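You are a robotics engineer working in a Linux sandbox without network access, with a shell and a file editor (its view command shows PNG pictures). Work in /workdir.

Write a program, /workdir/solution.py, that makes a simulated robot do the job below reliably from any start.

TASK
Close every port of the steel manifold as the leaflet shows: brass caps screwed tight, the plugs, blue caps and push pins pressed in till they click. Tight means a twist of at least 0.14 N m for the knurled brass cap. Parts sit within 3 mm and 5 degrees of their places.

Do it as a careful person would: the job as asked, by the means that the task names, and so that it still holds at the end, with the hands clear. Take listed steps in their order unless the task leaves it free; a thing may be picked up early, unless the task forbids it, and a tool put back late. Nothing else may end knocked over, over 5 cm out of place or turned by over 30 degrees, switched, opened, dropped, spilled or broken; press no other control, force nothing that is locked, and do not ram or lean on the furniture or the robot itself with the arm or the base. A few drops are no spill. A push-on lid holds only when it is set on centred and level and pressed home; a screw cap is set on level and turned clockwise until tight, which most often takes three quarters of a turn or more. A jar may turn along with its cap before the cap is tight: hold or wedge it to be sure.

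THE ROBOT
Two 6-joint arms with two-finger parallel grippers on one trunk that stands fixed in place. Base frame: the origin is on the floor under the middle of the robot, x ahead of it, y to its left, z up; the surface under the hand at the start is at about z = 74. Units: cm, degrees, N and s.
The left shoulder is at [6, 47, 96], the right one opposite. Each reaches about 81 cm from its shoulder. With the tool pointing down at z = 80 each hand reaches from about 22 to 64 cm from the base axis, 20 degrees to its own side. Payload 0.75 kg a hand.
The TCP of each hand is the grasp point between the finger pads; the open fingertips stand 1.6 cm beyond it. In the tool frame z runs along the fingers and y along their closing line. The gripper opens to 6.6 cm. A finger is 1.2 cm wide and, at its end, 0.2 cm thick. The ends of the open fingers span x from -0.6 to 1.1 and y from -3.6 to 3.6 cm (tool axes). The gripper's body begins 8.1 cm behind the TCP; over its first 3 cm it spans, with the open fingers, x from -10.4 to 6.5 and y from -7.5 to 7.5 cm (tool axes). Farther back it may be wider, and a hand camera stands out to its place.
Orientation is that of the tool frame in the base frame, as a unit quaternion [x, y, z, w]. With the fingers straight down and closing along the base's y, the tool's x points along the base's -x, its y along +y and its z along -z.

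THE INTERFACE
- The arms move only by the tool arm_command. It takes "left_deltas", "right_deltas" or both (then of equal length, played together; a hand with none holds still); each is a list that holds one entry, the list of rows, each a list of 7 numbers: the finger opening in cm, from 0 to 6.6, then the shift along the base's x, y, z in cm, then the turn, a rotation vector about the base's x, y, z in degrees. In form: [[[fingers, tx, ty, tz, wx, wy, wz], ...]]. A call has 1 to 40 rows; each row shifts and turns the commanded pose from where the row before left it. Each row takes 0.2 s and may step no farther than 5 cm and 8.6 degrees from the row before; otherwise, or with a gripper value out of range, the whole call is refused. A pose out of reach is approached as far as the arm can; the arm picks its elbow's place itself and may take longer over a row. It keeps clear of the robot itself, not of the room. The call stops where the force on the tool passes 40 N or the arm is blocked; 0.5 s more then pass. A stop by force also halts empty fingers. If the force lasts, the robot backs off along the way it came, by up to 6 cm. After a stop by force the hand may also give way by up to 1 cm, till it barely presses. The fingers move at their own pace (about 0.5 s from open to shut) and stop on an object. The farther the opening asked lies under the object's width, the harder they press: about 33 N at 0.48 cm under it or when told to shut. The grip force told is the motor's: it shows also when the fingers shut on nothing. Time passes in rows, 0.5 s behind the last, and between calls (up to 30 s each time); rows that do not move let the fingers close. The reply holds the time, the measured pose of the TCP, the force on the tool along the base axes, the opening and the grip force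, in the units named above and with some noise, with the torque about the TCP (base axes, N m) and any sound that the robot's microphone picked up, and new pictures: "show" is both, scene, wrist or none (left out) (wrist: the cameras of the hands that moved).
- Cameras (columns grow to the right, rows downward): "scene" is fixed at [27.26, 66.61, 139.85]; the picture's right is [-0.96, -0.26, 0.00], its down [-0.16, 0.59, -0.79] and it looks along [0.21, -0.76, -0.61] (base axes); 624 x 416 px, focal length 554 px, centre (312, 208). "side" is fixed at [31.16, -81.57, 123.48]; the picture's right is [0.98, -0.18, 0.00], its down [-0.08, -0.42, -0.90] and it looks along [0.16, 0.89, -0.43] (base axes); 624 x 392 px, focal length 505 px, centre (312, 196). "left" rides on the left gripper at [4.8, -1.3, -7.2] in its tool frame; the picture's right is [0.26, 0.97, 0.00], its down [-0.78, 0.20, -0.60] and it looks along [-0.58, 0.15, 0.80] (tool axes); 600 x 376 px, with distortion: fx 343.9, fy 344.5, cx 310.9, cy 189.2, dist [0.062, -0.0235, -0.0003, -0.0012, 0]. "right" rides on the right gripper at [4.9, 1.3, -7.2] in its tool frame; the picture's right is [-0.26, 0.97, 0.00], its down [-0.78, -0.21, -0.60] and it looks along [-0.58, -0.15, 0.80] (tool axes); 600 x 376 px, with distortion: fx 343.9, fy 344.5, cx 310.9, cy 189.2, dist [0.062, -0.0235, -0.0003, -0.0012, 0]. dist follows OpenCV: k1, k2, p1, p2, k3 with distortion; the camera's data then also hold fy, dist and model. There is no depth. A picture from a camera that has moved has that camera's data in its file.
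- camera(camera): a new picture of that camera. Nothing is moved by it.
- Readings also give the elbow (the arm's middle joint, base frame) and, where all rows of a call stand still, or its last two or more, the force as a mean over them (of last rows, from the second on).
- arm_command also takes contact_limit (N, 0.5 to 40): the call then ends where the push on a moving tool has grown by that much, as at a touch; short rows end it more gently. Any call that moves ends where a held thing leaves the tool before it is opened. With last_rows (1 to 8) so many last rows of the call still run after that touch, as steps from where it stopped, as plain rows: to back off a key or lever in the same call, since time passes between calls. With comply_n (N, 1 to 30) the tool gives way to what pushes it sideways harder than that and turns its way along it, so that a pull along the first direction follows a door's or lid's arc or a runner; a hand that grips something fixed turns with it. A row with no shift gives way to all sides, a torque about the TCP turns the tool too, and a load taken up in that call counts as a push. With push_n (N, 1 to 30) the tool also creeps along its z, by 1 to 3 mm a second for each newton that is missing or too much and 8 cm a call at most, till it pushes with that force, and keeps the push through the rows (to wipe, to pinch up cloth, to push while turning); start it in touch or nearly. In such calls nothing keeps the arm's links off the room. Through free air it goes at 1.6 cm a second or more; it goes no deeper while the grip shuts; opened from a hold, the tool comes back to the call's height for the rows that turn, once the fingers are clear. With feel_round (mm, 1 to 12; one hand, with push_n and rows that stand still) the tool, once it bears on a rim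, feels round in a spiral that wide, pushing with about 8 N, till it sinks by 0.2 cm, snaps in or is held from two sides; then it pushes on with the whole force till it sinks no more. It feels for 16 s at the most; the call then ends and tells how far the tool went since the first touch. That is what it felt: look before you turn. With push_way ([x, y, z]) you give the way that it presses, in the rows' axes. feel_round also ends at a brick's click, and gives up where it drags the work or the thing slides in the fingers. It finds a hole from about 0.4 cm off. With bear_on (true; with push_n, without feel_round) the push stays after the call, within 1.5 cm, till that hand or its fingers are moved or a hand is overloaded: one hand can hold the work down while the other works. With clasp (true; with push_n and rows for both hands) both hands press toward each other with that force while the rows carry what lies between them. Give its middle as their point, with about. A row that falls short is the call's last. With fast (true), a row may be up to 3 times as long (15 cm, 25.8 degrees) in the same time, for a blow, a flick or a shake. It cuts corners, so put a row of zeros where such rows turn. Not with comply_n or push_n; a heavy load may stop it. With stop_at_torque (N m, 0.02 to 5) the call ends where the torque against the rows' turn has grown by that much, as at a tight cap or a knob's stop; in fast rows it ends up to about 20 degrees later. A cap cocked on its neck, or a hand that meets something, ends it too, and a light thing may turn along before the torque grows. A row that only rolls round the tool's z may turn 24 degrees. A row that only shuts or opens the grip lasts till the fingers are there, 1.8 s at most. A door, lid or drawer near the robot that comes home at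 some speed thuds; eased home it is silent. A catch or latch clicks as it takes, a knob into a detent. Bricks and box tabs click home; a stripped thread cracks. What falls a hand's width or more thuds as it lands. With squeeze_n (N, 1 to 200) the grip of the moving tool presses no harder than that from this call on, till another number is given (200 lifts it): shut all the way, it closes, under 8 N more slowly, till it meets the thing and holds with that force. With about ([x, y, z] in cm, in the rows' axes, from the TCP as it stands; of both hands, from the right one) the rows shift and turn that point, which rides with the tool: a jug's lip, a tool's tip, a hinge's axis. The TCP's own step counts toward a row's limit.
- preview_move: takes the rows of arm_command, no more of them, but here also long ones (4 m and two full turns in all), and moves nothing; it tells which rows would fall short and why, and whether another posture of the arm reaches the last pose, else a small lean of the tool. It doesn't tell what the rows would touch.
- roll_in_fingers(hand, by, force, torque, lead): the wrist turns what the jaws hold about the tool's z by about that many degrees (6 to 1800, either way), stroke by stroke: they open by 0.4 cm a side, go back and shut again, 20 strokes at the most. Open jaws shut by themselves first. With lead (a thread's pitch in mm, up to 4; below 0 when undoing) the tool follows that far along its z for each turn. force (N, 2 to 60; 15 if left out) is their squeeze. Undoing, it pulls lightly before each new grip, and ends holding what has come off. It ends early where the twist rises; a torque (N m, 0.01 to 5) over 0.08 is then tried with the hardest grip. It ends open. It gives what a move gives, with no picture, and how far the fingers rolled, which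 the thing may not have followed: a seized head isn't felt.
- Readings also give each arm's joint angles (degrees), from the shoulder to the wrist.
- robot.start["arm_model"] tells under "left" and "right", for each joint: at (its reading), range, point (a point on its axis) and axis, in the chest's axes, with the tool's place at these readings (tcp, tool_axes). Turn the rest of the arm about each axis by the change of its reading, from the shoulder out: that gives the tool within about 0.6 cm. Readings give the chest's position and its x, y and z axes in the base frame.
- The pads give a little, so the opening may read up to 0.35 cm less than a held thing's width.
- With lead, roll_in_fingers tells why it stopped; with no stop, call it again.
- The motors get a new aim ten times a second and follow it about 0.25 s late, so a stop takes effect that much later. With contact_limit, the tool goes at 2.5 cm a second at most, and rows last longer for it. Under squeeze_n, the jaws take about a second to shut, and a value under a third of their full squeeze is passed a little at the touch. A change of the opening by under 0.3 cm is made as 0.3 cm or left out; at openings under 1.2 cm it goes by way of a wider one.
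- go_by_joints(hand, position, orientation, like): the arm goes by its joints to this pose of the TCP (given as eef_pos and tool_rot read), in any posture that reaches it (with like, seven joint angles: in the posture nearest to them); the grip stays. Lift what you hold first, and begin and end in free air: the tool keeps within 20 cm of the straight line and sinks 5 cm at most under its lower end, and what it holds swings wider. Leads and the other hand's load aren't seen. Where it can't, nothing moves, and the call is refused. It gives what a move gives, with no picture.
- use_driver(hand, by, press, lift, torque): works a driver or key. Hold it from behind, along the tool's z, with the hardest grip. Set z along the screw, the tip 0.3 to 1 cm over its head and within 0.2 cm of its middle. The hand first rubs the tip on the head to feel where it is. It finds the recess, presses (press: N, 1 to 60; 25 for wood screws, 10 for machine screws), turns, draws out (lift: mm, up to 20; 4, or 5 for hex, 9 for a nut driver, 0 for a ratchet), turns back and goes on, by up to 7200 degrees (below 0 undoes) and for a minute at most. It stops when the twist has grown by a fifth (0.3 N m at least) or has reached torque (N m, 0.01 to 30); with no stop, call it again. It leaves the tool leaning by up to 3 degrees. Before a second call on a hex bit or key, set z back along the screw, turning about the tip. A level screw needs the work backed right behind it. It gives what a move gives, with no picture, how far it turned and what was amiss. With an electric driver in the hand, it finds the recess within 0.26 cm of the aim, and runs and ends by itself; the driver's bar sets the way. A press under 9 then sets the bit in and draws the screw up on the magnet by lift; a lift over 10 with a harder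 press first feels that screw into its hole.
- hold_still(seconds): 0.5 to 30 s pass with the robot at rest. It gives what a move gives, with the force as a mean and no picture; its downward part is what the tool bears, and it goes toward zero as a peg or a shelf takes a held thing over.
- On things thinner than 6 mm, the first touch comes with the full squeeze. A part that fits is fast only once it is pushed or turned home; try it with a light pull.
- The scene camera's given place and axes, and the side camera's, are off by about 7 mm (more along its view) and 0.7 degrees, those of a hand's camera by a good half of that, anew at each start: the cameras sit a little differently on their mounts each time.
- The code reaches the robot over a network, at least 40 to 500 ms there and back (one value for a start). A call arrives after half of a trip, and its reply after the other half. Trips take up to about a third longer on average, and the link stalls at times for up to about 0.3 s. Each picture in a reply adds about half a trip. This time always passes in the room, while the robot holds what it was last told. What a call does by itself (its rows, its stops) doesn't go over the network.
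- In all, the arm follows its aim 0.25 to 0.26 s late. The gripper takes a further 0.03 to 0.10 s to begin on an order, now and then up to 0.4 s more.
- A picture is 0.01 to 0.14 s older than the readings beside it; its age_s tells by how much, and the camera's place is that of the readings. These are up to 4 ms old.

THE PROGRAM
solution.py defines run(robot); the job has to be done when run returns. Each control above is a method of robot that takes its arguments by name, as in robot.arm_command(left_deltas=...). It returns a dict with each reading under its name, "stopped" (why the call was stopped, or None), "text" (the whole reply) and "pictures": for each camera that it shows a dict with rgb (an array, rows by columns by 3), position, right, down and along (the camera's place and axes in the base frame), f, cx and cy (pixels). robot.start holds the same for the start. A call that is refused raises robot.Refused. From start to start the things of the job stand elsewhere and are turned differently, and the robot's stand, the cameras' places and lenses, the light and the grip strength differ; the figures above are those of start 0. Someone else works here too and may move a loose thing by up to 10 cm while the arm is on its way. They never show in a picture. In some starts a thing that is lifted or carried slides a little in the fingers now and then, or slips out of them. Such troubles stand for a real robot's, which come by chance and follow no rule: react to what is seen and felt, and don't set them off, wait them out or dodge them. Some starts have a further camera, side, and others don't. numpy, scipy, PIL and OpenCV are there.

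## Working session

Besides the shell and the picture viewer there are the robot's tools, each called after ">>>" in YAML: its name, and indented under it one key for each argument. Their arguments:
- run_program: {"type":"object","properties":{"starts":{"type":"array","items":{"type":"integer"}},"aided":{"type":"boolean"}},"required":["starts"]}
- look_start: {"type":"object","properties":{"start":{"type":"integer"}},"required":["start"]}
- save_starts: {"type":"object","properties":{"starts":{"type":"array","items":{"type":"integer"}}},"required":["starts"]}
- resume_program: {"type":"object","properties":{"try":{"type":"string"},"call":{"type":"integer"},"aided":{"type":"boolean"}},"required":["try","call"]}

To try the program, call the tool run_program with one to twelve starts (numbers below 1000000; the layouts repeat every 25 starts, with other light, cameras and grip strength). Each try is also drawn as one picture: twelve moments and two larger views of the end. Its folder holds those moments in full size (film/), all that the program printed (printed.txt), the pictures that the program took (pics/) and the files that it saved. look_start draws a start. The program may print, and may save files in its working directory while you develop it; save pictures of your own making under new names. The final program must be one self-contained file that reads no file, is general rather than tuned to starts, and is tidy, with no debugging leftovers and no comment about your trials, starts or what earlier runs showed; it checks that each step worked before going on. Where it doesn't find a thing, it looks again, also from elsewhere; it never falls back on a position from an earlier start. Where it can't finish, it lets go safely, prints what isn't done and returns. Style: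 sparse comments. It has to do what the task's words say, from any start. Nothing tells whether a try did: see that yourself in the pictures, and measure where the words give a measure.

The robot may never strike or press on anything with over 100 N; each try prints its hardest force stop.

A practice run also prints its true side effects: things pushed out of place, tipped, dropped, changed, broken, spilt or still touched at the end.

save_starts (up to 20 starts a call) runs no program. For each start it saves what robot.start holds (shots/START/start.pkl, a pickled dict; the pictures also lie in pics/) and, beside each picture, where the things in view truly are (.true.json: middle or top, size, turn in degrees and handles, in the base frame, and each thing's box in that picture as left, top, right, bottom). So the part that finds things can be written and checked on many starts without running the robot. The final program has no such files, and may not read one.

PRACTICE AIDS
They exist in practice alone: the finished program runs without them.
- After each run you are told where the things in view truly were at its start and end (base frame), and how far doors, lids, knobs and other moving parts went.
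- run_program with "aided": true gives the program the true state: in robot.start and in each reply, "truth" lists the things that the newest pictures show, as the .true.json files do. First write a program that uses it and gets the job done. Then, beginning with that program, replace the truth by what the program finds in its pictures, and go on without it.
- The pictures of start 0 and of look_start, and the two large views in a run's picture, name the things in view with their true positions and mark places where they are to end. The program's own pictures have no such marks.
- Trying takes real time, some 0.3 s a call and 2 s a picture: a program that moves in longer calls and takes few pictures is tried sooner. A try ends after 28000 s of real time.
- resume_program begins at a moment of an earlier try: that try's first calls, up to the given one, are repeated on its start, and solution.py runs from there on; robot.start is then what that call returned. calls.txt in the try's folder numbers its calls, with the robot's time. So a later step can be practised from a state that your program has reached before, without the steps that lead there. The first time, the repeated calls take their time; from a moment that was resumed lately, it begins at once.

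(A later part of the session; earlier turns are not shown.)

```bash
cd /workdir; cat dev/p1.py
```

```text
"""Closes every port of the steel manifold, in the order of its leaflet.

Units are cm, degrees and N. The hand cameras are tied to the fingers by the fingers' outline
and to the room by the manifold's edges; a Kalman filter learns from these how far each arm
truly is from its readings.
"""
from copy import copy
from functools import lru_cache

import cv2
import numpy as np
from scipy.spatial import ConvexHull
from scipy.spatial.transform import Rotation

UP = np.array([0.0, 0.0, 1.0])
HANDS = ("left", "right")


class Trouble(Exception):
    """A step did not work."""


# ---------------------------------------------------------------- geometry

def vec(*values):
    return np.array(values, float)


def norm(v):
    return float(np.linalg.norm(v))


def unit(v):
    return v / np.maximum(np.linalg.norm(v, axis=-1, keepdims=True), 1e-9)


def wrap(angle, period=360.0):
    return (angle + period / 2) % period - period / 2


def turn(v):
    return cv2.Rodrigues(np.radians(np.asarray(v, float)))[0]


def turn_of(R):
    return Rotation.from_matrix(R).as_rotvec(degrees=True)


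def rx(a):
    return turn((a, 0, 0))


def ry(a):
    return turn((0, a, 0))


def rz(a):
    return turn((0, 0, a))


def heading(v):
    return float(np.degrees(np.arctan2(v[1], v[0])))


def lean(way, tilt, roll=0.0):
    """Fingers down, leaning by tilt toward the heading way, closing line rolled off the level."""
    return rz(way) @ rx(roll) @ ry(-tilt) @ np.diag([-1.0, 1.0, -1.0])


def slope(f, x, step=1e-3):
    base = f(x)
    return base, np.stack([(f(x + step * e) - base) / step for e in np.eye(len(x))], -1)


def segment(a, b, count, ends=(0.0, 1.0)):
    a, b = np.asarray(a, float), np.asarray(b, float)
    s = ends[0] + (ends[1] - ends[0]) * (np.arange(count) + 0.5) / count
    return a + s[:, None] * (b - a), np.tile(unit(b - a), (count, 1))


def circle(centre, radius, count):
    a = np.arange(count) * 2 * np.pi / count
    return (np.asarray(centre, float) + radius * np.c_[np.cos(a), np.sin(a), 0 * a],
            np.c_[-np.sin(a), np.cos(a), 0 * a])


def edge_set(pieces):
    """Joins (points, tangents, sign) pieces; the sign tells which side is brighter, 0 either."""
    return (np.concatenate([p[0] for p in pieces]), np.concatenate([p[1] for p in pieces]),
            np.concatenate([np.full(len(p[0]), p[2]) for p in pieces]))


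def corners(xs, ys, zs):
    return np.array([(x, y, z) for x in xs for y in ys for z in zs], float)


def lathe(*rings):
    """The corners of a round convex body, from (height, radius) pairs."""
    return np.concatenate([circle((0, 0, z), radius, 36)[0] for z, radius in rings])


# ---------------------------------------------------------------- the things

# The manifold's frame: origin in the middle of its top, x toward the leaflet.
HALF_DEPTH, HALF_LENGTH, THICKNESS = 6.25, 12.0, 4.5
PLATE = vec(3.0, 0.0, 0.39)


def manifold_edges():
    pieces = []

    def outline(points, sign):
        for a, b in zip(points, points[1:] + points[:1]):
            pieces.append((*segment(a, b, int(norm(np.subtract(a, b)) / 0.4)), sign))

    def level(x, depth, length, z):
        return [(x - depth, -length, z), (x + depth, -length, z), (x + depth, length, z), (x - depth, length, z)]

    outline(level(0, 6.254, 12.0, 0), 1)
    outline(level(PLATE[0], 1.993, 3.09, PLATE[2]), 0)
    outline([(-6.27, 7.515, -3.11), (-6.27, -7.515, -3.11), (-6.27, -7.515, -1.495), (-6.27, 7.515, -1.495)], 1)
    for y in (-3.6, 0.0, 3.6):
        pieces.append((*circle((-3.2, y, 0), 0.816, 20), 0))
    for side in (-1, 1):
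        pieces.append((*circle((3.005, side * 9.805, 0), 1.26, 28), 0))
        pieces.append((*circle((2.98, side * 2.2, PLATE[2]), 0.398, 12), -1))
    return edge_set(pieces)


MANIFOLD_EDGES = manifold_edges()


class Kind:
    """A kind of part: convex bodies about its foot, the colour mix that shows it, and its grip."""

    def __init__(self, name, bodies, tint, width, low):
        self.name, self.bodies, self.tint = name, bodies, np.array(tint, np.float32)
        self.width, self.low = width, low
        self.opening, self.release = min(width + 1.9, 6.6), width + 1.0
        points = np.concatenate(bodies)
        self.height = points[:, 2].max()
        self.radius = np.linalg.norm(points[:, :2], axis=1).max()
        self.oblong = self.radius > 3


def plug(base, flange, knob):
    return [lathe((0, base - 0.15), (0.15, base), (1.1, base)), lathe((1.1, flange), (1.32, flange)),
            lathe((1.32, knob), (2.49, knob), (2.56, knob - 0.07))]


BRASS = Kind("brass cap", [lathe((0, 1.23), (1.67, 1.23), (1.82, 1.08))], (1, 0, -1), 2.46, 0.45)
BLUE = Kind("blue cap", [lathe((0, 1.19), (1.6, 1.19), (1.7, 1.09))], (0, -1, 1), 2.38, 0.45)
RED = Kind("red plug", plug(1.165, 1.55, 0.75), (1, -1, 0), 1.5, 1.5)
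YELLOW = Kind("yellow plug", plug(0.71, 1.095, 0.58), (1, 0, -1), 1.16, 1.5)
PIN = Kind("push pin", [lathe((-1.88, 0.2), (-1.66, 0.39), (0, 0.39)), lathe((0, 0.69), (1.04, 0.69), (1.12, 0.62))],
           ((0.1, 0.7, -0.35), (0.1, -0.7, -0.35), (0.1, 0, 0.7)), 1.35, 0.35)
COVER = Kind("cover", [corners((-3.45, 3.45), (-2.35, 2.35), (0, 1.4))], (0, -1, 0), 4.7, 0.35)
HOLDER = Kind("pin holder", [corners((-4.5, 4.5), (-2, 2), (0, 2.6))], (1, 0, -1), 4.0, 1.0)


class Part:
    """A part and its pose (t, R)."""

    def __init__(self, kind, t, R=np.eye(3)):
        self.kind, self.t, self.R = kind, np.array(t, float), R

    def bodies(self):
        return [self.t + body @ self.R.T for body in self.kind.bodies]

    def within(self, t, R):
        return Part(self.kind, R.T @ (self.t - t), R.T @ self.R)

    def carried(self, t, R):
        return Part(self.kind, t + R @ self.t, R @ self.R)


class Port:
    """A place on the manifold: the part as it sits there, and how far it sinks from its first touch."""

    def __init__(self, name, kind, x, y, seat, depth):
        self.name, self.kind, self.depth = name, kind, depth
        self.seat = Part(kind, (x, y, seat), rz(90))
        self.stud = []
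        if kind in (BRASS, BLUE):
            self.stud = [vec(x, y, 0) + body for body in (lathe((0, 1.25), (0.7, 1.25)),
                                                          lathe((0.7, 0.9), (seat + depth, 0.9)))]


STEPS = ([Port("M1", BRASS, -3.2, 9.6, 0.8, 1.2), Port("M2", BRASS, -3.2, -9.6, 0.8, 1.2)],
         [Port("valve face", COVER, 3.0, 0.0, 0.0, 0.39)],
         [Port("left pin hole", PIN, 3.0, 2.2, 1.4, 1.88), Port("right pin hole", PIN, 3.0, -2.2, 1.4, 1.88)],
         [Port("X", BLUE, 3.0, 6.0, 0.8, 1.4), Port("Y", BLUE, 3.0, -6.0, 0.8, 1.4)],
         [Port("P", RED, 3.0, 9.8, -1.1, 1.1), Port("T", RED, 3.0, -9.8, -1.1, 1.1)],
         [Port("A", YELLOW, -3.2, 3.6, -1.1, 1.1), Port("L", YELLOW, -3.2, 0.0, -1.1, 1.1),
          Port("B", YELLOW, -3.2, -3.6, -1.1, 1.1)])
PORTS = [port for step in STEPS for port in step]


# ---------------------------------------------------------------- the gripper

def finger_edges(width):
    pieces = []
    for side in (-1, 1):
        def at(x, out, z):
            return x, side * (width / 2 + out), z
        pieces += [(*segment(at(1.511, 1.817, -2), at(0.797, 0.338, 1.5), 24, (0, 0.95)), -side),
                   (*segment(at(0.75, -0.005, 1.754), at(-0.218, -0.005, 1.74), 8, (0.12, 0.85)), -side),
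                   (*segment(at(-0.218, -0.005, 1.74), at(-1.93, 0.47, -3), 30, (0.03, 1)), -side)]
    return edge_set(pieces)


def finger_hulls(width):
    hulls = []
    for side in (-1, 1):
        def block(xs, outs, z):
            return corners(xs, [side * (width / 2 + out) for out in outs], [z])
        root = block((-2.0, 1.8), (0.35, 2.35), -3.2)
        hulls += [np.r_[block((-0.22, 0.75), (0, 0.24), 1.75), root],
                  np.r_[root, block((-2.5, 2.9), (0.2, 3.0), -3.7), block((-2.5, 3.0), (0.2, 3.4), -6.0)]]
    return hulls


@lru_cache(maxsize=64)
def gripper_points(hand, width):
    """Points that fill the gripper, in the tool's frame."""
    def block(xs, ys, z):
        return corners(xs, ys, [z]).reshape(2, 2, 3)

    def solid(front, back, spacing):
        points = np.array([front, back])
        for axis in range(3):
            a, b = np.take(points, 0, axis), np.take(points, 1, axis)
            points = np.linspace(a, b, int(np.abs(b - a).max() / spacing) + 2, axis=axis)
        return points.reshape(-1, 3)

    def box(xs, ys, zs, spacing):
        return solid(block(xs, ys, zs[0]), block(xs, ys, zs[1]), spacing)

    eye = camera_mount(hand)[0][1]
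    pieces = [box((-3.2, 3.2), (-7.5, 7.5), (-8.1, -11), 1.3), box((-4.5, 4.5), (-4.5, 4.5), (-11, -22), 2.5),
              box((4.3, 6.5), (eye - 1, eye + 1), (-7.05, -8.8), 0.8), box((-10.4, -6), (-2.5, 2.5), (-8, -13), 2)]
    for side in (-1, 1):
        tip, root, base, end = (block(xs, [side * (width / 2 + out) for out in outs], z) for xs, outs, z in (
            ((-0.22, 0.75), (0, 0.24), 1.75), ((-2, 1.8), (0.35, 2.35), -3.2), ((-2.5, 2.9), (0.2, 3), -3.7),
            ((-2.5, 3), (0.2, 3.4), -8.1)))
        pieces += [solid(tip, root, 0.7), solid(base, end, 1.1)]
    return np.concatenate(pieces)


def camera_mount(hand):
    side = 1 if hand == "right" else -1
    along = unit(vec(-0.5765, -side * 0.1525, 0.8027))
    right = vec(-side * 0.256, 0.9667, 0)
    right = unit(right - right @ along * along)
    return vec(4.82, side * 1.28, -7.25), np.array([right, np.cross(along, right), along]).T


class Chain:
    """An arm's kinematics. Joints: swivel, shoulder, elbow, forearm roll, wrist pitch, tool roll."""

    CRANK = 11.23
    FLANGE = np.array([[0.0, 0, 1], [0, 1, 0], [-1, 0, 0]])

    def __init__(self, model, chest):
        points = np.array(model["point"], float)
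        self.shoulder = points[1] + np.round(chest, 1)
        self.upper, self.fore = norm(points[3] - points[1]), norm(points[5] - points[3])
        self.hand = norm(model["tcp"] - points[5])

    def frames(self, q):
        swivel = rz(q[0])
        elbow = self.shoulder + self.upper * (swivel @ ry(q[1] + self.CRANK - 90))[:, 0]
        fore = swivel @ ry(q[1] + q[2] - 90)
        wrist = elbow + self.fore * fore[:, 0]
        hand = fore @ rx(q[3]) @ ry(q[4])
        axes = np.array([UP, swivel[:, 1], swivel[:, 1], fore[:, 0], hand[:, 1], hand[:, 0]])
        pivots = np.array([self.shoulder, self.shoulder, elbow, wrist, wrist, wrist])
        return wrist + self.hand * hand[:, 0], hand @ rx(q[5]) @ self.FLANGE, axes, pivots

    def pose(self, q):
        return self.frames(q)[:2]

    def levers(self, q):
        """Each joint's torque (N m) for a newton along each axis at the TCP."""
        p, _, axes, pivots = self.frames(q)
        return np.cross(axes, p - pivots) / 100

    def wrist_distance(self, p, R):
        return norm(p - self.hand * R[:, 2] - self.shoulder)

    def joints(self, p, R):
        w = p - self.hand * R[:, 2] - self.shoulder
        a, b = self.upper, self.fore
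        d = min(norm(w), a + b - 1e-6)
        rise = np.degrees(np.arctan2(w[2], norm(w[:2])) + np.arccos((a * a + d * d - b * b) / (2 * a * d)))
        bend = np.degrees(np.arccos((d * d - a * a - b * b) / (2 * a * b)))
        fore = rz(heading(w)) @ ry(bend - rise)
        z = fore.T @ R[:, 2]
        twist, pitch = np.degrees(np.arctan2(z[1], -z[2])), np.degrees(np.arccos(np.clip(z[0], -1, 1)))
        y = (fore @ rx(twist) @ ry(pitch)).T @ R[:, 1]
        return vec(heading(w), 90 - rise - self.CRANK, bend + self.CRANK, twist, pitch,
                   np.degrees(np.arctan2(y[2], y[1])))

    def way_to(self, p):
        return heading(np.asarray(p)[:2] - self.shoulder[:2])
```

```bash
cd /workdir; cat dev/p2.py
```

```text
# ---------------------------------------------------------------- pictures

def sample(image, uv):
    uv = np.asarray(uv, np.float32)
    flat = uv.reshape(-1, uv.shape[-2], 2)
    out = cv2.remap(image, flat[..., 0], flat[..., 1], cv2.INTER_LINEAR, borderMode=cv2.BORDER_REPLICATE)
    return out.reshape(uv.shape[:-1] + image.shape[2:])


class View:
    """A picture with its lens and its camera's pose (t, R) in the room."""

    def __init__(self, picture):
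        self.rgb = np.asarray(picture["rgb"], np.float32)
        self.grey = cv2.cvtColor(self.rgb, cv2.COLOR_RGB2GRAY)
        self.size = vec(*self.grey.shape[::-1])
        self.focal = vec(picture["f"], picture.get("fy", picture["f"]))
        self.centre = vec(picture["cx"], picture["cy"])
        self.dist = np.array(picture.get("dist", np.zeros(5)), float)
        self.t = np.array(picture["position"], float)
        self.R = np.array([picture["right"], picture["down"], picture["along"]], float).T
        self.hidden = np.zeros(self.grey.shape, bool)
        self.screens = []

    def pixels(self, c):
        depth = np.maximum(c[..., 2], 0.05)
        x, y = c[..., 0] / depth, c[..., 1] / depth
        k1, k2, p1, p2, k3 = self.dist
        r = np.minimum(x * x + y * y, 2.0)
        gain = 1 + r * (k1 + r * (k2 + r * k3))
        xx, yy, xy = np.minimum(x * x, 2), np.minimum(y * y, 2), np.clip(x * y, -1, 1)
        return np.stack([x * gain + 2 * p1 * xy + p2 * (r + 2 * xx),
                         y * gain + p1 * (r + 2 * yy) + 2 * p2 * xy], -1) * self.focal + self.centre

    def local(self, points):
        return (np.asarray(points, float) - self.t) @ self.R

    def project(self, points):
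        return self.pixels(self.local(points))

    def on_level(self, uv, z):
        ideal = (np.asarray(uv, float).reshape(-1, 1, 2) - self.centre) / self.focal
        ideal = cv2.undistortPoints(ideal, np.eye(3), self.dist).reshape(-1, 2)
        rays = np.c_[ideal, np.ones(len(ideal))] @ self.R.T
        return self.t + rays * ((z - self.t[2]) / np.minimum(rays[:, 2], -1e-3))[:, None]

    def shows(self, uv, border=3):
        return np.all((uv >= border) & (uv <= self.size - 1 - border), -1)

    def screen(self, hulls, grow=2):
        """Notes convex bodies (camera frame) that hide what lies behind them."""
        for hull in hulls:
            mask = self.silhouette([hull], grow)
            if mask.any():
                self.hidden = self.hidden | mask
                self.screens = self.screens + [np.unique(ConvexHull(hull).equations.round(6), axis=0)]

    def behind(self, bodies):
        """This view with further screens, given in the room's frame."""
        view = copy(self)
        view.screen([self.local(body) for body in bodies])
        return view

    def sees(self, points, margin=0.07):
        """Which points (camera frame) are in the picture and behind no screen."""
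        clear = self.shows(self.pixels(points)) & (points[:, 2] > 1.5)
        for planes in self.screens:
            rate = points @ planes[:, :3].T
            cut = (margin - planes[:, 3]) / np.where(np.abs(rate) < 1e-9, 1e-9, rate)
            enter = np.where(rate < 0, cut, 0).max(1)
            clear &= enter >= np.where(rate >= 0, cut, 1).min(1).clip(max=1)
        return clear

    def silhouette(self, hulls, grow=0):
        """The mask of convex bodies given by their corners in the camera's frame."""
        mask = np.zeros(self.grey.shape, np.uint8)
        for hull in hulls:
            if hull[:, 2].max() > 0.5:
                uv = np.clip(self.pixels(hull), -8000, 8000) * 8
                cv2.fillConvexPoly(mask, cv2.convexHull(np.rint(uv).astype(np.int32)), 1, cv2.LINE_8, 3)
        return cv2.dilate(mask, np.ones((2 * grow + 1,) * 2, np.uint8)) > 0


def normals(view, points, tangents):
    uv = view.pixels(points)
    along = unit(view.pixels(points + 0.01 * tangents) - uv)
    return uv, along, np.c_[along[:, 1], -along[:, 0]]


def find_edges(view, image, points, tangents, sign, reach, least):
    """Looks across each model edge for the nearest strong step in the image."""
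    uv, along, across = normals(view, points, tangents)
    s = np.arange(-reach - 1, reach + 1.01, 0.5)
    line = uv[:, None] + s[None, :, None] * across[:, None]
    profile = sum(sample(image, line + k * along[:, None]) for k in (-1, 0, 1)) / 3
    step = profile[:, 2:] - profile[:, :-2]
    if image.ndim == 3:
        step = np.linalg.norm(step, axis=-1)
    else:
        step = np.where(sign[:, None] == 0, np.abs(step), step * sign[:, None])
    s, rows = s[1:-1], np.arange(len(uv))
    k = np.argmax((step * np.exp(-0.5 * (s / reach) ** 2))[:, 1:-1], 1) + 1
    a, b, c = step[rows, k - 1], step[rows, k], step[rows, k + 1]
    shift = s[k] + 0.5 * np.clip(0.5 * (a - c) / np.minimum(a - 2 * b + c, -1e-6), -1, 1)
    visible = view.sees(points)
    return visible, visible & (b > least) & (b >= a) & (b >= c), uv + across * shift[:, None], across


class Fit:
    """Fits an outline to a picture.

    outline(x) gives the edges in the thing's frame, place(x) that frame's (t, R) in the camera's.
    x has a prior of zero with the given covariance.
    """

    NOISE = 0.7

    def __init__(self, view, image, outline, place, covariance, reaches, start=None, least=5.0):
        prior = np.linalg.inv(covariance)
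        x = np.zeros(len(prior)) if start is None else np.array(start, float)
        self.covariance, self.hits, self.share = covariance, 0, 0.0
        for reach in reaches:
            points, tangents, sign = outline(x)
            if not len(points):
                break
            t, R = place(x)
            visible, found, uv, across = find_edges(view, image, t + points @ R.T, tangents @ R.T, sign, reach, least)

            def misses(y):
                t, R = place(y)
                return np.sum((view.pixels(t + points[found] @ R.T) - uv[found]) * across[found], 1)

            scale = max(0.6, reach / 4)
            miss, J = slope(misses, x)
            move = np.zeros(len(x))
            for k in range(8):
                weight = 1 / (1 + ((miss + J @ move) / (scale * (3 if k < 2 else 1))) ** 2) / self.NOISE ** 2
                information = prior + J.T @ (J * weight[:, None])
                move = -np.linalg.solve(information, prior @ x + J.T @ (weight * miss))
            x = x + move
            self.covariance = np.linalg.inv(information)
            self.hits = int(np.sum(np.abs(misses(x)) < 1.0))
            self.share = self.hits / max(int(visible.sum()), 1)
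        self.x = x


def outline_of(view, bodies, t, R, spacing=3.0):
    """The edges of convex bodies that bound their joint silhouette, given their pose in the camera."""
    rims = []
    for body in bodies:
        uv = view.pixels(t + body @ R.T).astype(np.float32)
        order = cv2.convexHull(uv, returnPoints=False)[:, 0]
        order = np.r_[order, order[0]]
        rims.append((body[order], uv[order]))
    pieces = []
    for points, uv in rims:
        run = np.r_[0, np.cumsum(np.linalg.norm(np.diff(uv, axis=0), axis=1))]
        s = np.arange(0.5, run[-1], max(spacing, run[-1] / 150))
        k = np.searchsorted(run, s) - 1
        part = ((s - run[k]) / (run[k + 1] - run[k]))[:, None]
        free = np.array([all(other is uv or cv2.pointPolygonTest(other, at, True) < -1.5 for _, other in rims)
                         for at in (uv[k] + part * (uv[k + 1] - uv[k])).tolist()], bool)
        sides = points[k + 1] - points[k]
        pieces.append(((points[k] + part * sides)[free], unit(sides)[free], -1))
    return edge_set(pieces)


def fit_part(view, part, shift, twist, reaches, axes=np.eye(3)):
    """The part as the picture shows it; shift and twist are its leeway along the given axes."""
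    kind, middle = part.kind, part.kind.height / 2 * UP

    def moved(x):
        R = turn(axes @ x[3:]) @ part.R
        return Part(kind, part.t + axes @ x[:3] + (part.R - R) @ middle, R)

    def place(x):
        seen = moved(x).within(view.t, view.R)
        return seen.t, seen.R

    fit = Fit(view, view.rgb @ kind.tint, lambda x: outline_of(view, kind.bodies, *place(x)), place,
              np.diag(np.r_[shift, twist] ** 2), reaches)
    return moved(fit.x), fit


def greenness(rgb):
    return 3 * (rgb[..., 1] - (rgb[..., 0] + rgb[..., 2]) / 2) / (rgb.sum(-1) + 30)


def steel_map(view):
    """+1 for bare bright grey, -1 for the green mat, else 0."""
    rgb = cv2.GaussianBlur(view.rgb, (0, 0), 1.0)
    green, bright = greenness(rgb), rgb.max(-1)
    greenish = (green > 0.1) & (rgb[..., 1] >= bright)
    if greenish.mean() < 0.01:
        return np.zeros_like(green)
    mat = greenish & (green > 0.45 * np.median(green[greenish]))
    steel = ~mat & (bright > 0.8 * np.median(bright[mat])) & (rgb.min(-1) > 0.72 * bright)
    return (steel.astype(np.float32) - mat) * ~view.hidden


def search_manifold(views, centre, span, yaws, scales=(1.0,), cell=0.25):
    """The best (score, middle, yaw, scale) for a grey slab on the mat, seen from above."""
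    axis = np.arange(-span - 16, span + 16, cell)
    grid = centre + np.stack(np.meshgrid(axis, axis, [0.0], indexing="ij"), -1)[:, :, 0]
    plan = np.zeros(grid.shape[:2], np.float32)
    for view in views:
        uv = view.project(grid)
        plan += sample(steel_map(view), uv) * (view.shows(uv, 0) & (view.local(grid)[..., 2] > 1)) / len(views)
    near = np.arange(-16, 16.01, cell)
    patch = np.stack(np.meshgrid(near, near, [0.0], indexing="ij"), -1)[:, :, 0]
    best = (-np.inf,)
    for yaw in yaws:
        for scale in scales:
            local = np.abs(patch @ rz(yaw)) / scale
            out = np.maximum(local[..., 0] - HALF_DEPTH, local[..., 1] - HALF_LENGTH)
            inner, rim, ring = out < 0, (out < 0) & (out > -1.2), (out >= 0) & (out < 1.2)
            mould = 0.2 * inner / inner.sum() + 0.35 * rim / rim.sum() - 0.45 * ring / ring.sum()
            score = cv2.matchTemplate(plan, mould.astype(np.float32), cv2.TM_CCORR)
            i, j = np.unravel_index(np.argmax(score), score.shape)
            if score[i, j] > best[0]:
                best = (float(score[i, j]), grid[i + len(near) // 2, j + len(near) // 2], float(yaw), scale)
    return best


# ---------------------------------------------------------------- calibration

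class Calibration:
    """Kalman filter over the manifold's pose and each arm's errors."""

    # Per arm: joint offsets, sag, base shift and turn, tool shift and turn, what is left over.
    SPREAD = np.r_[[1.0, 1.0, 1.0, 2.5, 2.0, 2.5], [0.4] * 3, [0.25] * 3, [0.3] * 3, [0.12] * 3, [0.3] * 3,
                   [0.03] * 3, [0.08] * 3]
    LEFT_OVER = slice(21, 27)

    def __init__(self):
        size = len(self.SPREAD)
        self.part = {hand: slice(4 + k * size, 4 + (k + 1) * size) for k, hand in enumerate(HANDS)}
        self.x = np.zeros(4 + 2 * size)
        self.P = np.diag(np.r_[3.0, 3.0, 0.3, 5.0, self.SPREAD, self.SPREAD] ** 2)

    def manifold(self, x=None):
        x = self.x if x is None else x
        return x[:3], rz(x[3])

    def joint_offsets(self, arm):
        return self.x[self.part[arm.hand]][:6]

    def tool(self, arm, q, x=None):
        """Where the tool truly is at the joint readings q."""
        e = (self.x if x is None else x)[self.part[arm.hand]]
        load = arm.chain.levers(q)[:, 2]
        p, R = arm.chain.pose(q + e[:6] + vec(0, e[6] / 0.6, e[7] / 0.35, 0, e[8] / 0.2, 0) * load)
        base = turn(e[12:15])
        p, R = arm.chain.shoulder + base @ (p - arm.chain.shoulder) + e[9:12], base @ R
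        return p + R @ e[15:18] + e[21:24], turn(e[24:27]) @ R @ turn(e[18:21])

    def seen_from(self, arm, x):
        """The manifold's pose in the hand camera's frame."""
        (p, R), (t, M) = self.tool(arm, arm.q, x), self.manifold(x)
        camera = R @ arm.mount[1]
        return camera.T @ (t - p - R @ arm.mount[0]), camera.T @ M

    def forget(self, hand, distance):
        keep = np.exp(-distance / 12.0)
        rows = np.arange(len(self.x))[self.part[hand]][self.LEFT_OVER]
        self.x[rows] *= keep
        self.P[rows] *= keep
        self.P[:, rows] *= keep
        self.P[rows, rows] += (1 - keep ** 2) * self.SPREAD[self.LEFT_OVER] ** 2

    def loosen_manifold(self, shift):
        self.P[[0, 1, 3], [0, 1, 3]] += vec(shift, shift, 4 * shift) ** 2

    def observe(self, arm, view, reaches, guesses=(None,), least_share=0.5):
        """Fits the manifold in a hand camera's picture and learns from it."""
        t0, R0 = self.seen_from(arm, self.x)

        def place(z):
            return t0 + R0 @ z[:3], R0 @ turn(z[3:])

        def expected(x):
            t, R = self.seen_from(arm, x)
            return np.r_[R0.T @ (t - t0), turn_of(R0.T @ R)]

        H = slope(expected, self.x)[1]
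        S = H @ self.P @ H.T
        fit = max((Fit(view, view.grey, lambda z: MANIFOLD_EDGES, place, S, reaches, guess) for guess in guesses),
                  key=lambda fit: fit.hits)
        say(2, 'manifold fit', fit.hits, round(fit.share, 2), fit.x)
        if fit.hits < 30 or fit.share < least_share:
            return False
        gain = self.P @ H.T @ np.linalg.inv(S)
        for _ in range(3):
            self.x = self.x + gain @ (fit.x - expected(self.x))
        self.P = self.P - gain @ (S - fit.covariance) @ gain.T
        self.P = (self.P + self.P.T) / 2
        return True


# ---------------------------------------------------------------- an arm

class Arm:
    """One arm, moved by its true pose, with its joints' friction allowed for."""

    SLACK = vec(0.25, 0.9, 0.42, 0.05, 0.05, 0.2)
    STIFFNESS = vec(1.8, 4.0, 3.55, 0.6, 1.4, 0.35)

    def __init__(self, robot, hand, calibration):
        self.robot, self.hand, self.calibration = robot, hand, calibration
        self.chain = Chain(robot.start["arm_model"][hand], robot.start["chest position"])
        self.mount = camera_mount(hand)
        self.mirror = vec(1, 1 if hand == "left" else -1, 1)
        self.opening = 6.6
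        self.sounds = ""
        self.held = self.q = None
        self.read(robot.start)
        self.aim = self.q - self.sag(self.q)

    def read(self, reply):
        name = self.hand + "_"
        R = Rotation.from_quat(reply[name + "tool_rot"]).as_matrix()
        p = np.array(reply[name + "eef_pos"], float)
        if self.q is not None:
            before = self.chain.pose(self.q)
            self.calibration.forget(self.hand, norm(p - before[0]) + 0.2 * norm(turn_of(R @ before[1].T)) + 0.1)
        self.q = self.chain.joints(p, R)
        self.width = reply[name + "grip_width"]
        self.force = np.array(reply.get(name + "mean force", reply[name + "wrist_force"]), float)
        self.torque = np.array(reply[name + "torque"], float)
        self.stopped = reply.get("stopped")
        self.sounds += "".join(line for line in reply["text"].splitlines() if line.startswith("heard"))
        self.reply = reply

    def sag(self, q):
        return -vec(0, 1.85, 1.9, 0, 1.3, 0) * self.chain.levers(q)[:, 2]

    def pose(self):
        return self.calibration.tool(self, self.q)

    def joints_for(self, p, R, rounds=4):
        read_p, read_R = np.array(p, float), R
        for _ in range(rounds):
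            q = self.chain.joints(read_p, read_R)
            (own_p, own_R), (true_p, true_R) = self.chain.pose(q), self.calibration.tool(self, q)
            read_p, read_R = own_p + p - true_p, R @ true_R.T @ own_R
        return self.chain.joints(read_p, read_R)

    def send(self, aims, still=1, **options):
        """Runs the joint aims as rows."""
        rows, (p, R) = [], self.chain.pose(self.aim)
        for aim in aims:
            next_p, next_R = self.chain.pose(aim)
            shift, twist = next_p - p, turn_of(next_R @ R.T)
            count = int(max(norm(shift) / 4.8, norm(twist) / 8.3)) + 1
            rows += [[self.opening, *(shift / count), *(twist / count)]] * count
            p, R, self.aim = next_p, next_R, np.array(aim)
        rows += [[self.opening] + [0.0] * 6] * still
        rows = [[float(value) for value in row] for row in rows]
        while rows:
            now, rows = rows[:40], rows[40:]
            self.read(self.robot.arm_command(**{self.hand + "_deltas": [now]}, **options))
            if self.stopped:
                self.aim = self.q - self.sag(self.q)
                return False
        return True

    def follow(self, poses, load=None, still=1, **options):
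        """Goes through true poses; load is the force that the tool is to put on what it touches."""
        start = q = self.q
        play = np.clip(self.aim + self.sag(q) - q, -self.SLACK, self.SLACK)
        aims, run = [], np.zeros(6)
        for p, R in poses:
            next_q = self.joints_for(p, R)
            step, q = next_q - q, next_q
            play = np.clip(play + 6 * step, -self.SLACK, self.SLACK)
            run = np.where(run * step > 0, run + step, step)
            push = 0 if load is None else self.chain.levers(q) @ load / self.STIFFNESS
            aims.append(q - self.sag(q) + play + push)
        done = self.send(aims, still, **options)
        if done and load is None:
            rest = self.q - self.sag(self.q)
            dragged = (np.abs(run) > 0.3) & (np.abs(self.q - start) > 0.3)
            self.aim = np.where(dragged, rest + self.SLACK * np.sign(run),
                                np.clip(self.aim, rest - self.SLACK, rest + self.SLACK))
        return done

    def path(self, goals, step=3.0):
        poses, (p, R) = [], self.pose()
        for next_p, next_R in goals:
            twist = turn_of(next_R @ R.T)
            count = int(max(norm(next_p - p) / step, norm(twist) / (2.3 * step))) + 1
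            poses += [(p + (next_p - p) * k / count, turn(twist * k / count) @ R) for k in range(1, count + 1)]
            p, R = next_p, next_R
        return poses

    def move(self, *goals, step=3.0, **options):
        if not self.follow(self.path(goals, step), **options):
            raise Trouble(f"the {self.hand} arm was stopped: {self.stopped}")

    def above(self, p, R, height):
        """A pose on a slanted way down to (p, R), along which no joint turns round."""
        side = rz(self.chain.way_to(p))[:, 1]
        return p + height * (UP + 0.2 * side), turn(-1.5 * height * side) @ R

    def sink(self, p, R, heights):
        for height in heights:
            self.move(self.above(p, R, height), step=1.0, still=2)

    def glide(self, p, R):
        self.move((p, R), step=1.0)

    def ease(self, rise):
        """Takes the load off the tool and raises it."""
        p, R = self.pose()
        self.move((p, R), still=2)
        self.move((p + rise * UP, R), step=0.5, still=2)

    def grip(self, opening, **options):
        self.opening = opening
        self.send([], still=3, **options)

    def shut(self):
        self.grip(0.0)
        self.send([], still=4)

    def look(self):
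        """A fresh picture of the hand camera, with the fingers masked."""
        self.send([], still=1, show="wrist")
        view = View(self.reply["pictures"][self.hand])
        t, R = self.mount
        view.screen([(hull - t) @ R for hull in finger_hulls(self.width)], 4)
        self.locate(view)
        return view

    def locate(self, view):
        p, R = self.pose()
        view.t, view.R = p + R @ self.mount[0], R @ self.mount[1]

    def find_mount(self):
        """Finds the camera's true place on the gripper from the open fingers' outline."""
        view = self.look()
        view.screens = []
        t0, R0 = camera_mount(self.hand)
        edges = points, tangents, sign = finger_edges(self.width)
        across = normals(view, (points - t0) @ R0, tangents @ R0)[2] * sign[:, None]
        axis = np.arange(-1.0, 1.01, 0.09)
        shifts = np.stack(np.meshgrid(axis, axis, 1.4 * axis), -1).reshape(-1, 3)
        uv = view.pixels((points[None] - t0 - shifts[:, None]) @ R0)
        image = cv2.GaussianBlur(np.log(view.rgb[..., 1] + 20), (0, 0), 1.5)
        contrast = sample(image, uv + 3 * across) - sample(image, uv - 3 * across)
        start = np.r_[shifts[np.argmax(np.clip(contrast, -0.5, 0.5).sum(1))], 0, 0, 0]

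        def place(x):
            R = R0 @ turn(x[3:])
            return -R.T @ (t0 + x[:3]), R.T

        fit = Fit(view, np.ascontiguousarray(view.rgb[..., 1]), lambda x: edges, place,
                  np.diag(vec(0.3, 0.3, 0.45, 0.3, 0.3, 0.3) ** 2), (8, 5, 3, 2, 2), start)
        if fit.share > 0.7:
            self.mount = t0 + fit.x[:3], R0 @ turn(fit.x[3:])
        return fit.share > 0.7
```

```bash
cd /workdir; cat dev/p3.py dev/p4.py
```

```text
# ---------------------------------------------------------------- finding the parts

MAT_COLOUR = vec(0.385, 0.495, 0.40)


def colour_masks(view):
    """Where the picture has each kind's colour, with the mat as the standard of colour."""
    rgb = cv2.GaussianBlur(view.rgb, (0, 0), 0.6)
    mat = (greenness(rgb) > 0.07) & (rgb[..., 1] >= rgb.max(-1)) & (rgb[..., 2] > 0.55 * rgb[..., 1]) & ~view.hidden
    gains = MAT_COLOUR / np.median(rgb[mat], 0) if mat.mean() > 0.02 else vec(1, 1, 1) / 255
    hue, depth, bright = cv2.split(cv2.cvtColor((rgb * gains).astype(np.float32), cv2.COLOR_RGB2HSV))

    def near(middle, span):
        return np.abs(wrap(hue - middle)) < span

    gold = near(52, 22) & (depth > 0.57) | near(78, 28) & (depth > 0.42)
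    masks = {RED: near(2, 16) & (depth > 0.5), BLUE: near(220, 25) & (depth > 0.4), BRASS: gold, YELLOW: gold,
             HOLDER: near(36, 16) & (depth > 0.3) & (depth < 0.64), COVER: (depth < 0.16) & (bright < 0.35),
             PIN: (depth < 0.2) & (bright > 0.48), None: near(128, 40) & (depth > 0.1)}
    yellowness = (hue - 45.8) / 4 + (depth - 0.75) / 0.1 + (bright - 0.76) / 0.2
    return {kind: mask & ~view.hidden for kind, mask in masks.items()}, bright, yellowness


def middle_of(mask):
    moments = cv2.moments(mask.view(np.uint8), True)
    return vec(moments["m10"], moments["m01"]) / max(moments["m00"], 1)


def match(view, blob, kind, R, table):
    """Lays a part with the turn R on the table so that it covers the blob; gives it and how well."""
    points = np.concatenate(kind.bodies) @ R.T
    low, high = points.min(0), points.max(0)
    level = table + (high[2] - low[2]) / 2
    aim = view.on_level(middle_of(blob), level)[0]
    part = Part(kind, aim - (low + high) / 2, R)
    for step in range(3):
        whole = view.silhouette([view.local(body) for body in part.bodies()])
        shape = whole & ~view.hidden
        if not shape.any():
            return part, 0.0
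        if step < 2:
            part.t += aim - view.on_level(middle_of(shape), level)[0]
    rim = cv2.convexHull(view.project(np.concatenate(part.bodies())).astype(np.float32))[:, 0]
    in_view = min(1.0, shape.sum() / whole.sum() + 0.25, view.shows(rim, -2).mean() + 0.25)
    return part, in_view * (shape & blob).sum() / (shape | blob).sum()


def pins_in(holder):
    return [Part(PIN, holder.t + holder.R @ vec(x, 0, HOLDER.height)) for x in (-2.2, 2.2)]


def detect(view, table):
    """The loose parts that stand in a picture, each with a score."""
    (masks, bright, yellowness), found = colour_masks(view), []
    for kinds in ((RED,), (BLUE,), (BRASS, YELLOW), (COVER,), (HOLDER,)):
        mask = masks[kinds[0]].view(np.uint8)
        if kinds[0].oblong:
            mask = cv2.morphologyEx(mask, cv2.MORPH_OPEN, np.ones((5, 5), np.uint8))
        count, labels, stats, middles = cv2.connectedComponentsWithStats(mask)
        for k in range(1, count):
            spot = view.on_level(middles[k], table + kinds[0].height / 2)[0]
            distance = norm(spot - view.t)
            size = np.sqrt(stats[k, cv2.CC_STAT_AREA]) * distance / view.focal[0] / kinds[0].radius
            if distance > 55 or not 0.8 < size < 3.2 or not view.sees(view.local(spot[None]), 0)[0]:
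                continue
            blob = labels == k
            ring = (cv2.dilate(blob.view(np.uint8), np.ones((11, 11), np.uint8)) > 0) & ~blob & ~view.hidden
            if masks[None][ring].mean() < 0.15:
                continue
            yaws = range(0, 180, 10) if kinds[0].oblong else (0,)
            bonus = 0.08 * np.median(yellowness[blob & (bright >= np.median(bright[blob]))])
            part, score = max((match(view, blob, kind, rz(yaw), table) for kind in kinds for yaw in yaws),
                              key=lambda pair: pair[1] + bonus * (pair[0].kind is YELLOW))
            if score > 0.5:
                found.append((part, score + 0.08 * (part.kind is HOLDER)))
    for holder, score in [pair for pair in found if pair[0].kind is HOLDER]:
        for pin in pins_in(holder):
            head = view.silhouette([view.local(pin.bodies()[1])]) & ~view.hidden
            if head.any() and masks[PIN][head].mean() > 0.3:
                found.append((pin, score))
    return found


# ---------------------------------------------------------------- planning

SWING = 45.0
NEAREST = 26.0
SHOULDER_LIMIT = 70.0


class Obstacles:
    """The table and upright prisms round the convex bodies on it."""

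    def __init__(self, table, bodies):
        prisms = [(0, 0, 0, 1e3, 1e3, 0, table)]
        for body in bodies:
            plan = body[:, :2].astype(np.float32)
            (centre, radius), (middle, size, angle) = cv2.minEnclosingCircle(plan), cv2.minAreaRect(plan)
            if np.pi * radius ** 2 < size[0] * size[1]:
                prisms.append((*centre, 0, 0, 0, radius, body[:, 2].max()))
            else:
                prisms.append((*middle, np.radians(angle), size[0] / 2, size[1] / 2, 0, body[:, 2].max()))
        self.prisms = np.array(prisms, float)

    def gaps(self, points):
        """The distance of each point (rows) from each prism (columns)."""
        x, y, angle, a, b, radius, top = self.prisms.T
        dx, dy, over = points[:, :1] - x, points[:, 1:2] - y, points[:, 2:] - top
        u = np.abs(dx * np.cos(angle) + dy * np.sin(angle)) - a
        v = np.abs(dy * np.cos(angle) - dx * np.sin(angle)) - b
        beside = np.hypot(u.clip(0), v.clip(0)) - radius
        return np.hypot(beside.clip(0), over.clip(0))

    def room(self, points, p, R):
        """The least gap to each prism of points on the tool; far from the fingertips a gap counts less."""
        placed = p + points @ R.T
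        low = placed[:, 2] < self.prisms[:, 6].max() + 3
        doubt = 1 + 0.1 * np.linalg.norm(points[low] - vec(0, 0, 1.7), axis=1)
        return (self.gaps(placed[low]) / doubt[:, None]).min(0, initial=3.0)


def grasps(kind, roll=0.0):
    """The ways to hold a kind of part, as (the part in the tool's frame, cost)."""
    for back in (-0.5, 1.2, kind.bodies[0][:, 0].max() - 0.95) if kind.oblong else (0.0,):
        for tilt in range(8, 53, 4):
            x = 0.27 + 0.4 * min(tilt / 45, 1)
            R = lean(0, tilt, roll)
            height = kind.low + (0.75 - x) * np.sin(np.radians(tilt)) + (kind.width / 2 + 1) * np.radians(abs(roll))
            cost = (tilt / (20 if kind is BRASS else 45)) ** 2 + 0.1 * back ** 2 + abs(roll) / 3
            yield Part(kind, (0, 0, 0)).within(vec(-back, 0, height) - R @ vec(x, 0, 1.74), R), cost


def tool_for(held, t, way):
    """The tool's pose that stands the held part upright at t, turned to the heading way."""
    R = rz(way) @ held.R.T
    return t - R @ held.t, R


def strain(arm, p, R):
    """How awkward a pose is for the arm."""
    q = arm.chain.joints(p, R)
    if not 14 < q[4] < 120 or abs(q[3]) > 100 or abs(q[5]) > 160 or q[2] < arm.chain.CRANK + 5 \
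            or min(p[0], p[0] - arm.chain.hand * R[0, 2]) < NEAREST:
        return np.inf
    if q[1] > 58:
        read = arm.joints_for(p, R, 1)
        q[1:3] = read[1] + max(arm.calibration.joint_offsets(arm)[1], 0), read[2]
    spare, bend = SHOULDER_LIMIT - q[1], q[2] - arm.chain.CRANK
    if spare < 0.8 or bend < 16:
        return np.inf
    return 6 / spare + (30 / bend) ** 3 + (q[3] / 70) ** 2 + (12 / q[4]) ** 2 + (q[5] / 200) ** 2


def best_way(arm, held, part, obstacles, opening, swing=0.0):
    """The (cost, heading) at which the tool best holds the part where it stands."""
    if part.kind.oblong:
        ways = heading(part.R[:, 0]) + vec(0, 180)
    else:
        ways = arm.chain.way_to(part.t) + (np.arange(-120, 121, 8) if swing == 0 else np.arange(-16, 17, 8))
    offsets = np.linspace(-swing, swing, 5) if swing else (0.0,)
    poses = [[tool_for(held, part.t, way + offset) for offset in offsets] for way in ways]
    points, best = gripper_points(arm.hand, round(opening, 1)), (np.inf, None)
    for cost, k in sorted((max(strain(arm, *pose) for pose in sweep), k) for k, sweep in enumerate(poses)):
        if cost >= best[0]:
            break
        sweep = poses[k] + [arm.above(*poses[k][-1], 1.5)]
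        room = np.min([obstacles.room(points, *pose) for pose in sweep], 0)
        if room.min() > 0.12:
            best = min(best, (cost + np.sum(0.12 / room ** 2 * (1 - room / 1.2).clip(0)), ways[k]), key=lambda b: b[0])
    return best


def cheapest(options):
    """The possible ones of (cost, ...) options, by cost."""
    return sorted((option for option in options if option[0] < np.inf), key=lambda option: option[0])


def sights(arm, point, obstacles, distance=25.0):
    """Tool poses that show a point in the hand camera, the steepest first."""
    options, points = [], gripper_points(arm.hand, 6.6)
    for tilt in range(-10, 31, 5):
        for offset in range(-45, 46, 15):
            R = lean(arm.chain.way_to(point) + offset, tilt)
            ray = R @ arm.mount[1][:, 2]
            p = point - distance * ray - R @ arm.mount[0]
            if obstacles.room(points, p, R).min() > 1.5:
                blocked = obstacles.gaps(point - np.arange(1.0, 12.0)[:, None] * ray)[:, 1:].min() < 0.3
                options.append((strain(arm, p, R) + (tilt + 10) / 12 + abs(offset) / 60 + 5 * blocked, (p, R)))
    return [pose for _, pose in cheapest(options)]


class Bench:
    """What stands where: the manifold, its closed ports and the loose parts."""

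    def __init__(self, calibration, arms):
        self.calibration, self.arms = calibration, arms
        self.loose, self.closed = {}, []

    @property
    def table(self):
        return self.calibration.x[2] - THICKNESS

    def seat(self, port):
        return port.seat.carried(*self.calibration.manifold())

    def slab(self, shrink=0.0):
        t, M = self.calibration.manifold()
        depth, length = HALF_DEPTH - shrink, HALF_LENGTH - shrink
        return [t + corners((-depth, depth), (-length, length), (-THICKNESS, -shrink)) @ M.T]

    def fittings(self, but=None):
        """The bodies that stand on the manifold."""
        t, M = self.calibration.manifold()
        bodies = [body for port in PORTS if port is not but
                  for body in (port.seat.bodies() + port.stud[:1] if port in self.closed else port.stud)]
        return [t + body @ M.T for body in bodies]

    def others(self, but=None):
        """The bodies of the loose parts."""
        return [body for part in self.loose if part is not but for body in part.bodies()]

    def obstacles(self, part=None, port=None):
        return Obstacles(self.table, self.slab() + self.fittings(port) + self.others(part))

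    def note(self, view):
        """Brings the loose parts up to date with a picture."""
        view = view.behind(self.slab(0.15) + self.fittings())
        found = [(part, score) for part, score in detect(view, self.table) if self.in_bounds(part.t)]
        for old in list(self.loose):
            points = view.local(old.bodies()[-1])
            if not any(self.same(old, part) for part, _ in found) and norm(old.t - view.t) < 42 \
                    and view.shows(view.pixels(points), 12).all() and view.behind(self.others(old)).sees(points).mean() > 0.55:
                say(1, 'gone', old.kind.name, old.t)
                del self.loose[old]
        for part, score in found:
            twins = [old for old in self.loose if self.same(old, part)]
            if score > 0.72 and all(score > self.loose[old] - 0.05 or norm(old.t - part.t) > 0.8 for old in twins):
                for old in twins:
                    del self.loose[old]
                self.loose[part] = score

    @staticmethod
    def same(a, b):
        return (a.kind is PIN) == (b.kind is PIN) and norm(a.t - b.t) < 0.45 * (a.kind.width + b.kind.width) + 0.6

    def in_bounds(self, t):
        return min(norm(t - arm.chain.shoulder) for arm in self.arms) < 86 and t[0] > 22

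    def ways_in(self, port, part):
        """The (cost, arm, grasp) with which a part can be set into a port."""
        kind, seat, obstacles = port.kind, self.seat(port), self.obstacles(part, port)
        swing = SWING * (kind is BRASS)
        return cheapest((cost + best_way(arm, held, seat, obstacles, kind.release, swing)[0], arm, held)
                        for arm in self.arms for roll in ((-7, -4, 0, 4, 7) if kind is COVER else (0,))
                        for held, cost in grasps(kind, roll))

    def spots(self, kind, part):
        """Free places on the mat, the handiest first."""
        t, M = self.calibration.manifold()
        grid = np.array([(x, y, self.table) for x in np.arange(33, 58, 2.0) for y in np.arange(-30, 31, 2.0)])
        gaps = self.obstacles(part).gaps(grid)[:, 1:].min(1) - kind.radius
        cost = np.linalg.norm(grid[:, :2] - vec(t[0] - 15, t[1] / 2), axis=1) / 10 + 8 / gaps.clip(0.1)
        return [grid[k] for k in np.argsort(cost) if gaps[k] > 2.0]

    def plan(self, port):
        """The next move toward closing a port: (cost, arm, grasp, part, where to set it down or None)."""
        kind, plans = port.kind, []
        parts = [part for part in self.loose if part.kind is kind]
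        endings = self.ways_in(port, None)[:12]
        for part in parts:
            obstacles = self.obstacles(part)
            plans += [(cost + best_way(arm, held, part, obstacles, kind.opening)[0], arm, held, part, None)
                      for cost, arm, held in endings]
        least = min([plan[0] for plan in plans], default=np.inf)
        if kind is not PIN and endings and least > endings[0][0] + 4:
            plans += [plan for part in parts for plan in self.relays(part, endings[:2])]
        return (cheapest(plans) or [None])[0]

    def relays(self, part, endings):
        """Plans that first carry a part to where one of the endings can take it up."""
        kind, obstacles, plans = part.kind, self.obstacles(part), []
        for rolls in ((0,), (-18, -10, 10, 18)):
            starts = cheapest((cost + best_way(arm, held, part, obstacles, kind.opening)[0], arm, held)
                              for arm in self.arms for roll in rolls for held, cost in grasps(kind, roll))[:3]
            if starts or kind.oblong:
                break
        for spot in self.spots(kind, part)[:150 if starts else 0]:
            for yaw in range(0, 180, 15) if kind.oblong else (0,):
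                there = Part(kind, spot, rz(yaw))
                rest = min(cost + best_way(arm, held, there, obstacles, kind.opening)[0] for cost, arm, held in endings)
                if rest < np.inf:
                    plans += [(3 + rest + cost + best_way(arm, held, there, obstacles, kind.release)[0] / 2,
                               arm, held, part, there) for cost, arm, held in starts]
            if len({tuple(plan[4].t) for plan in plans if plan[0] < np.inf}) >= (25 if kind.oblong else 8):
                break
        return plans
```

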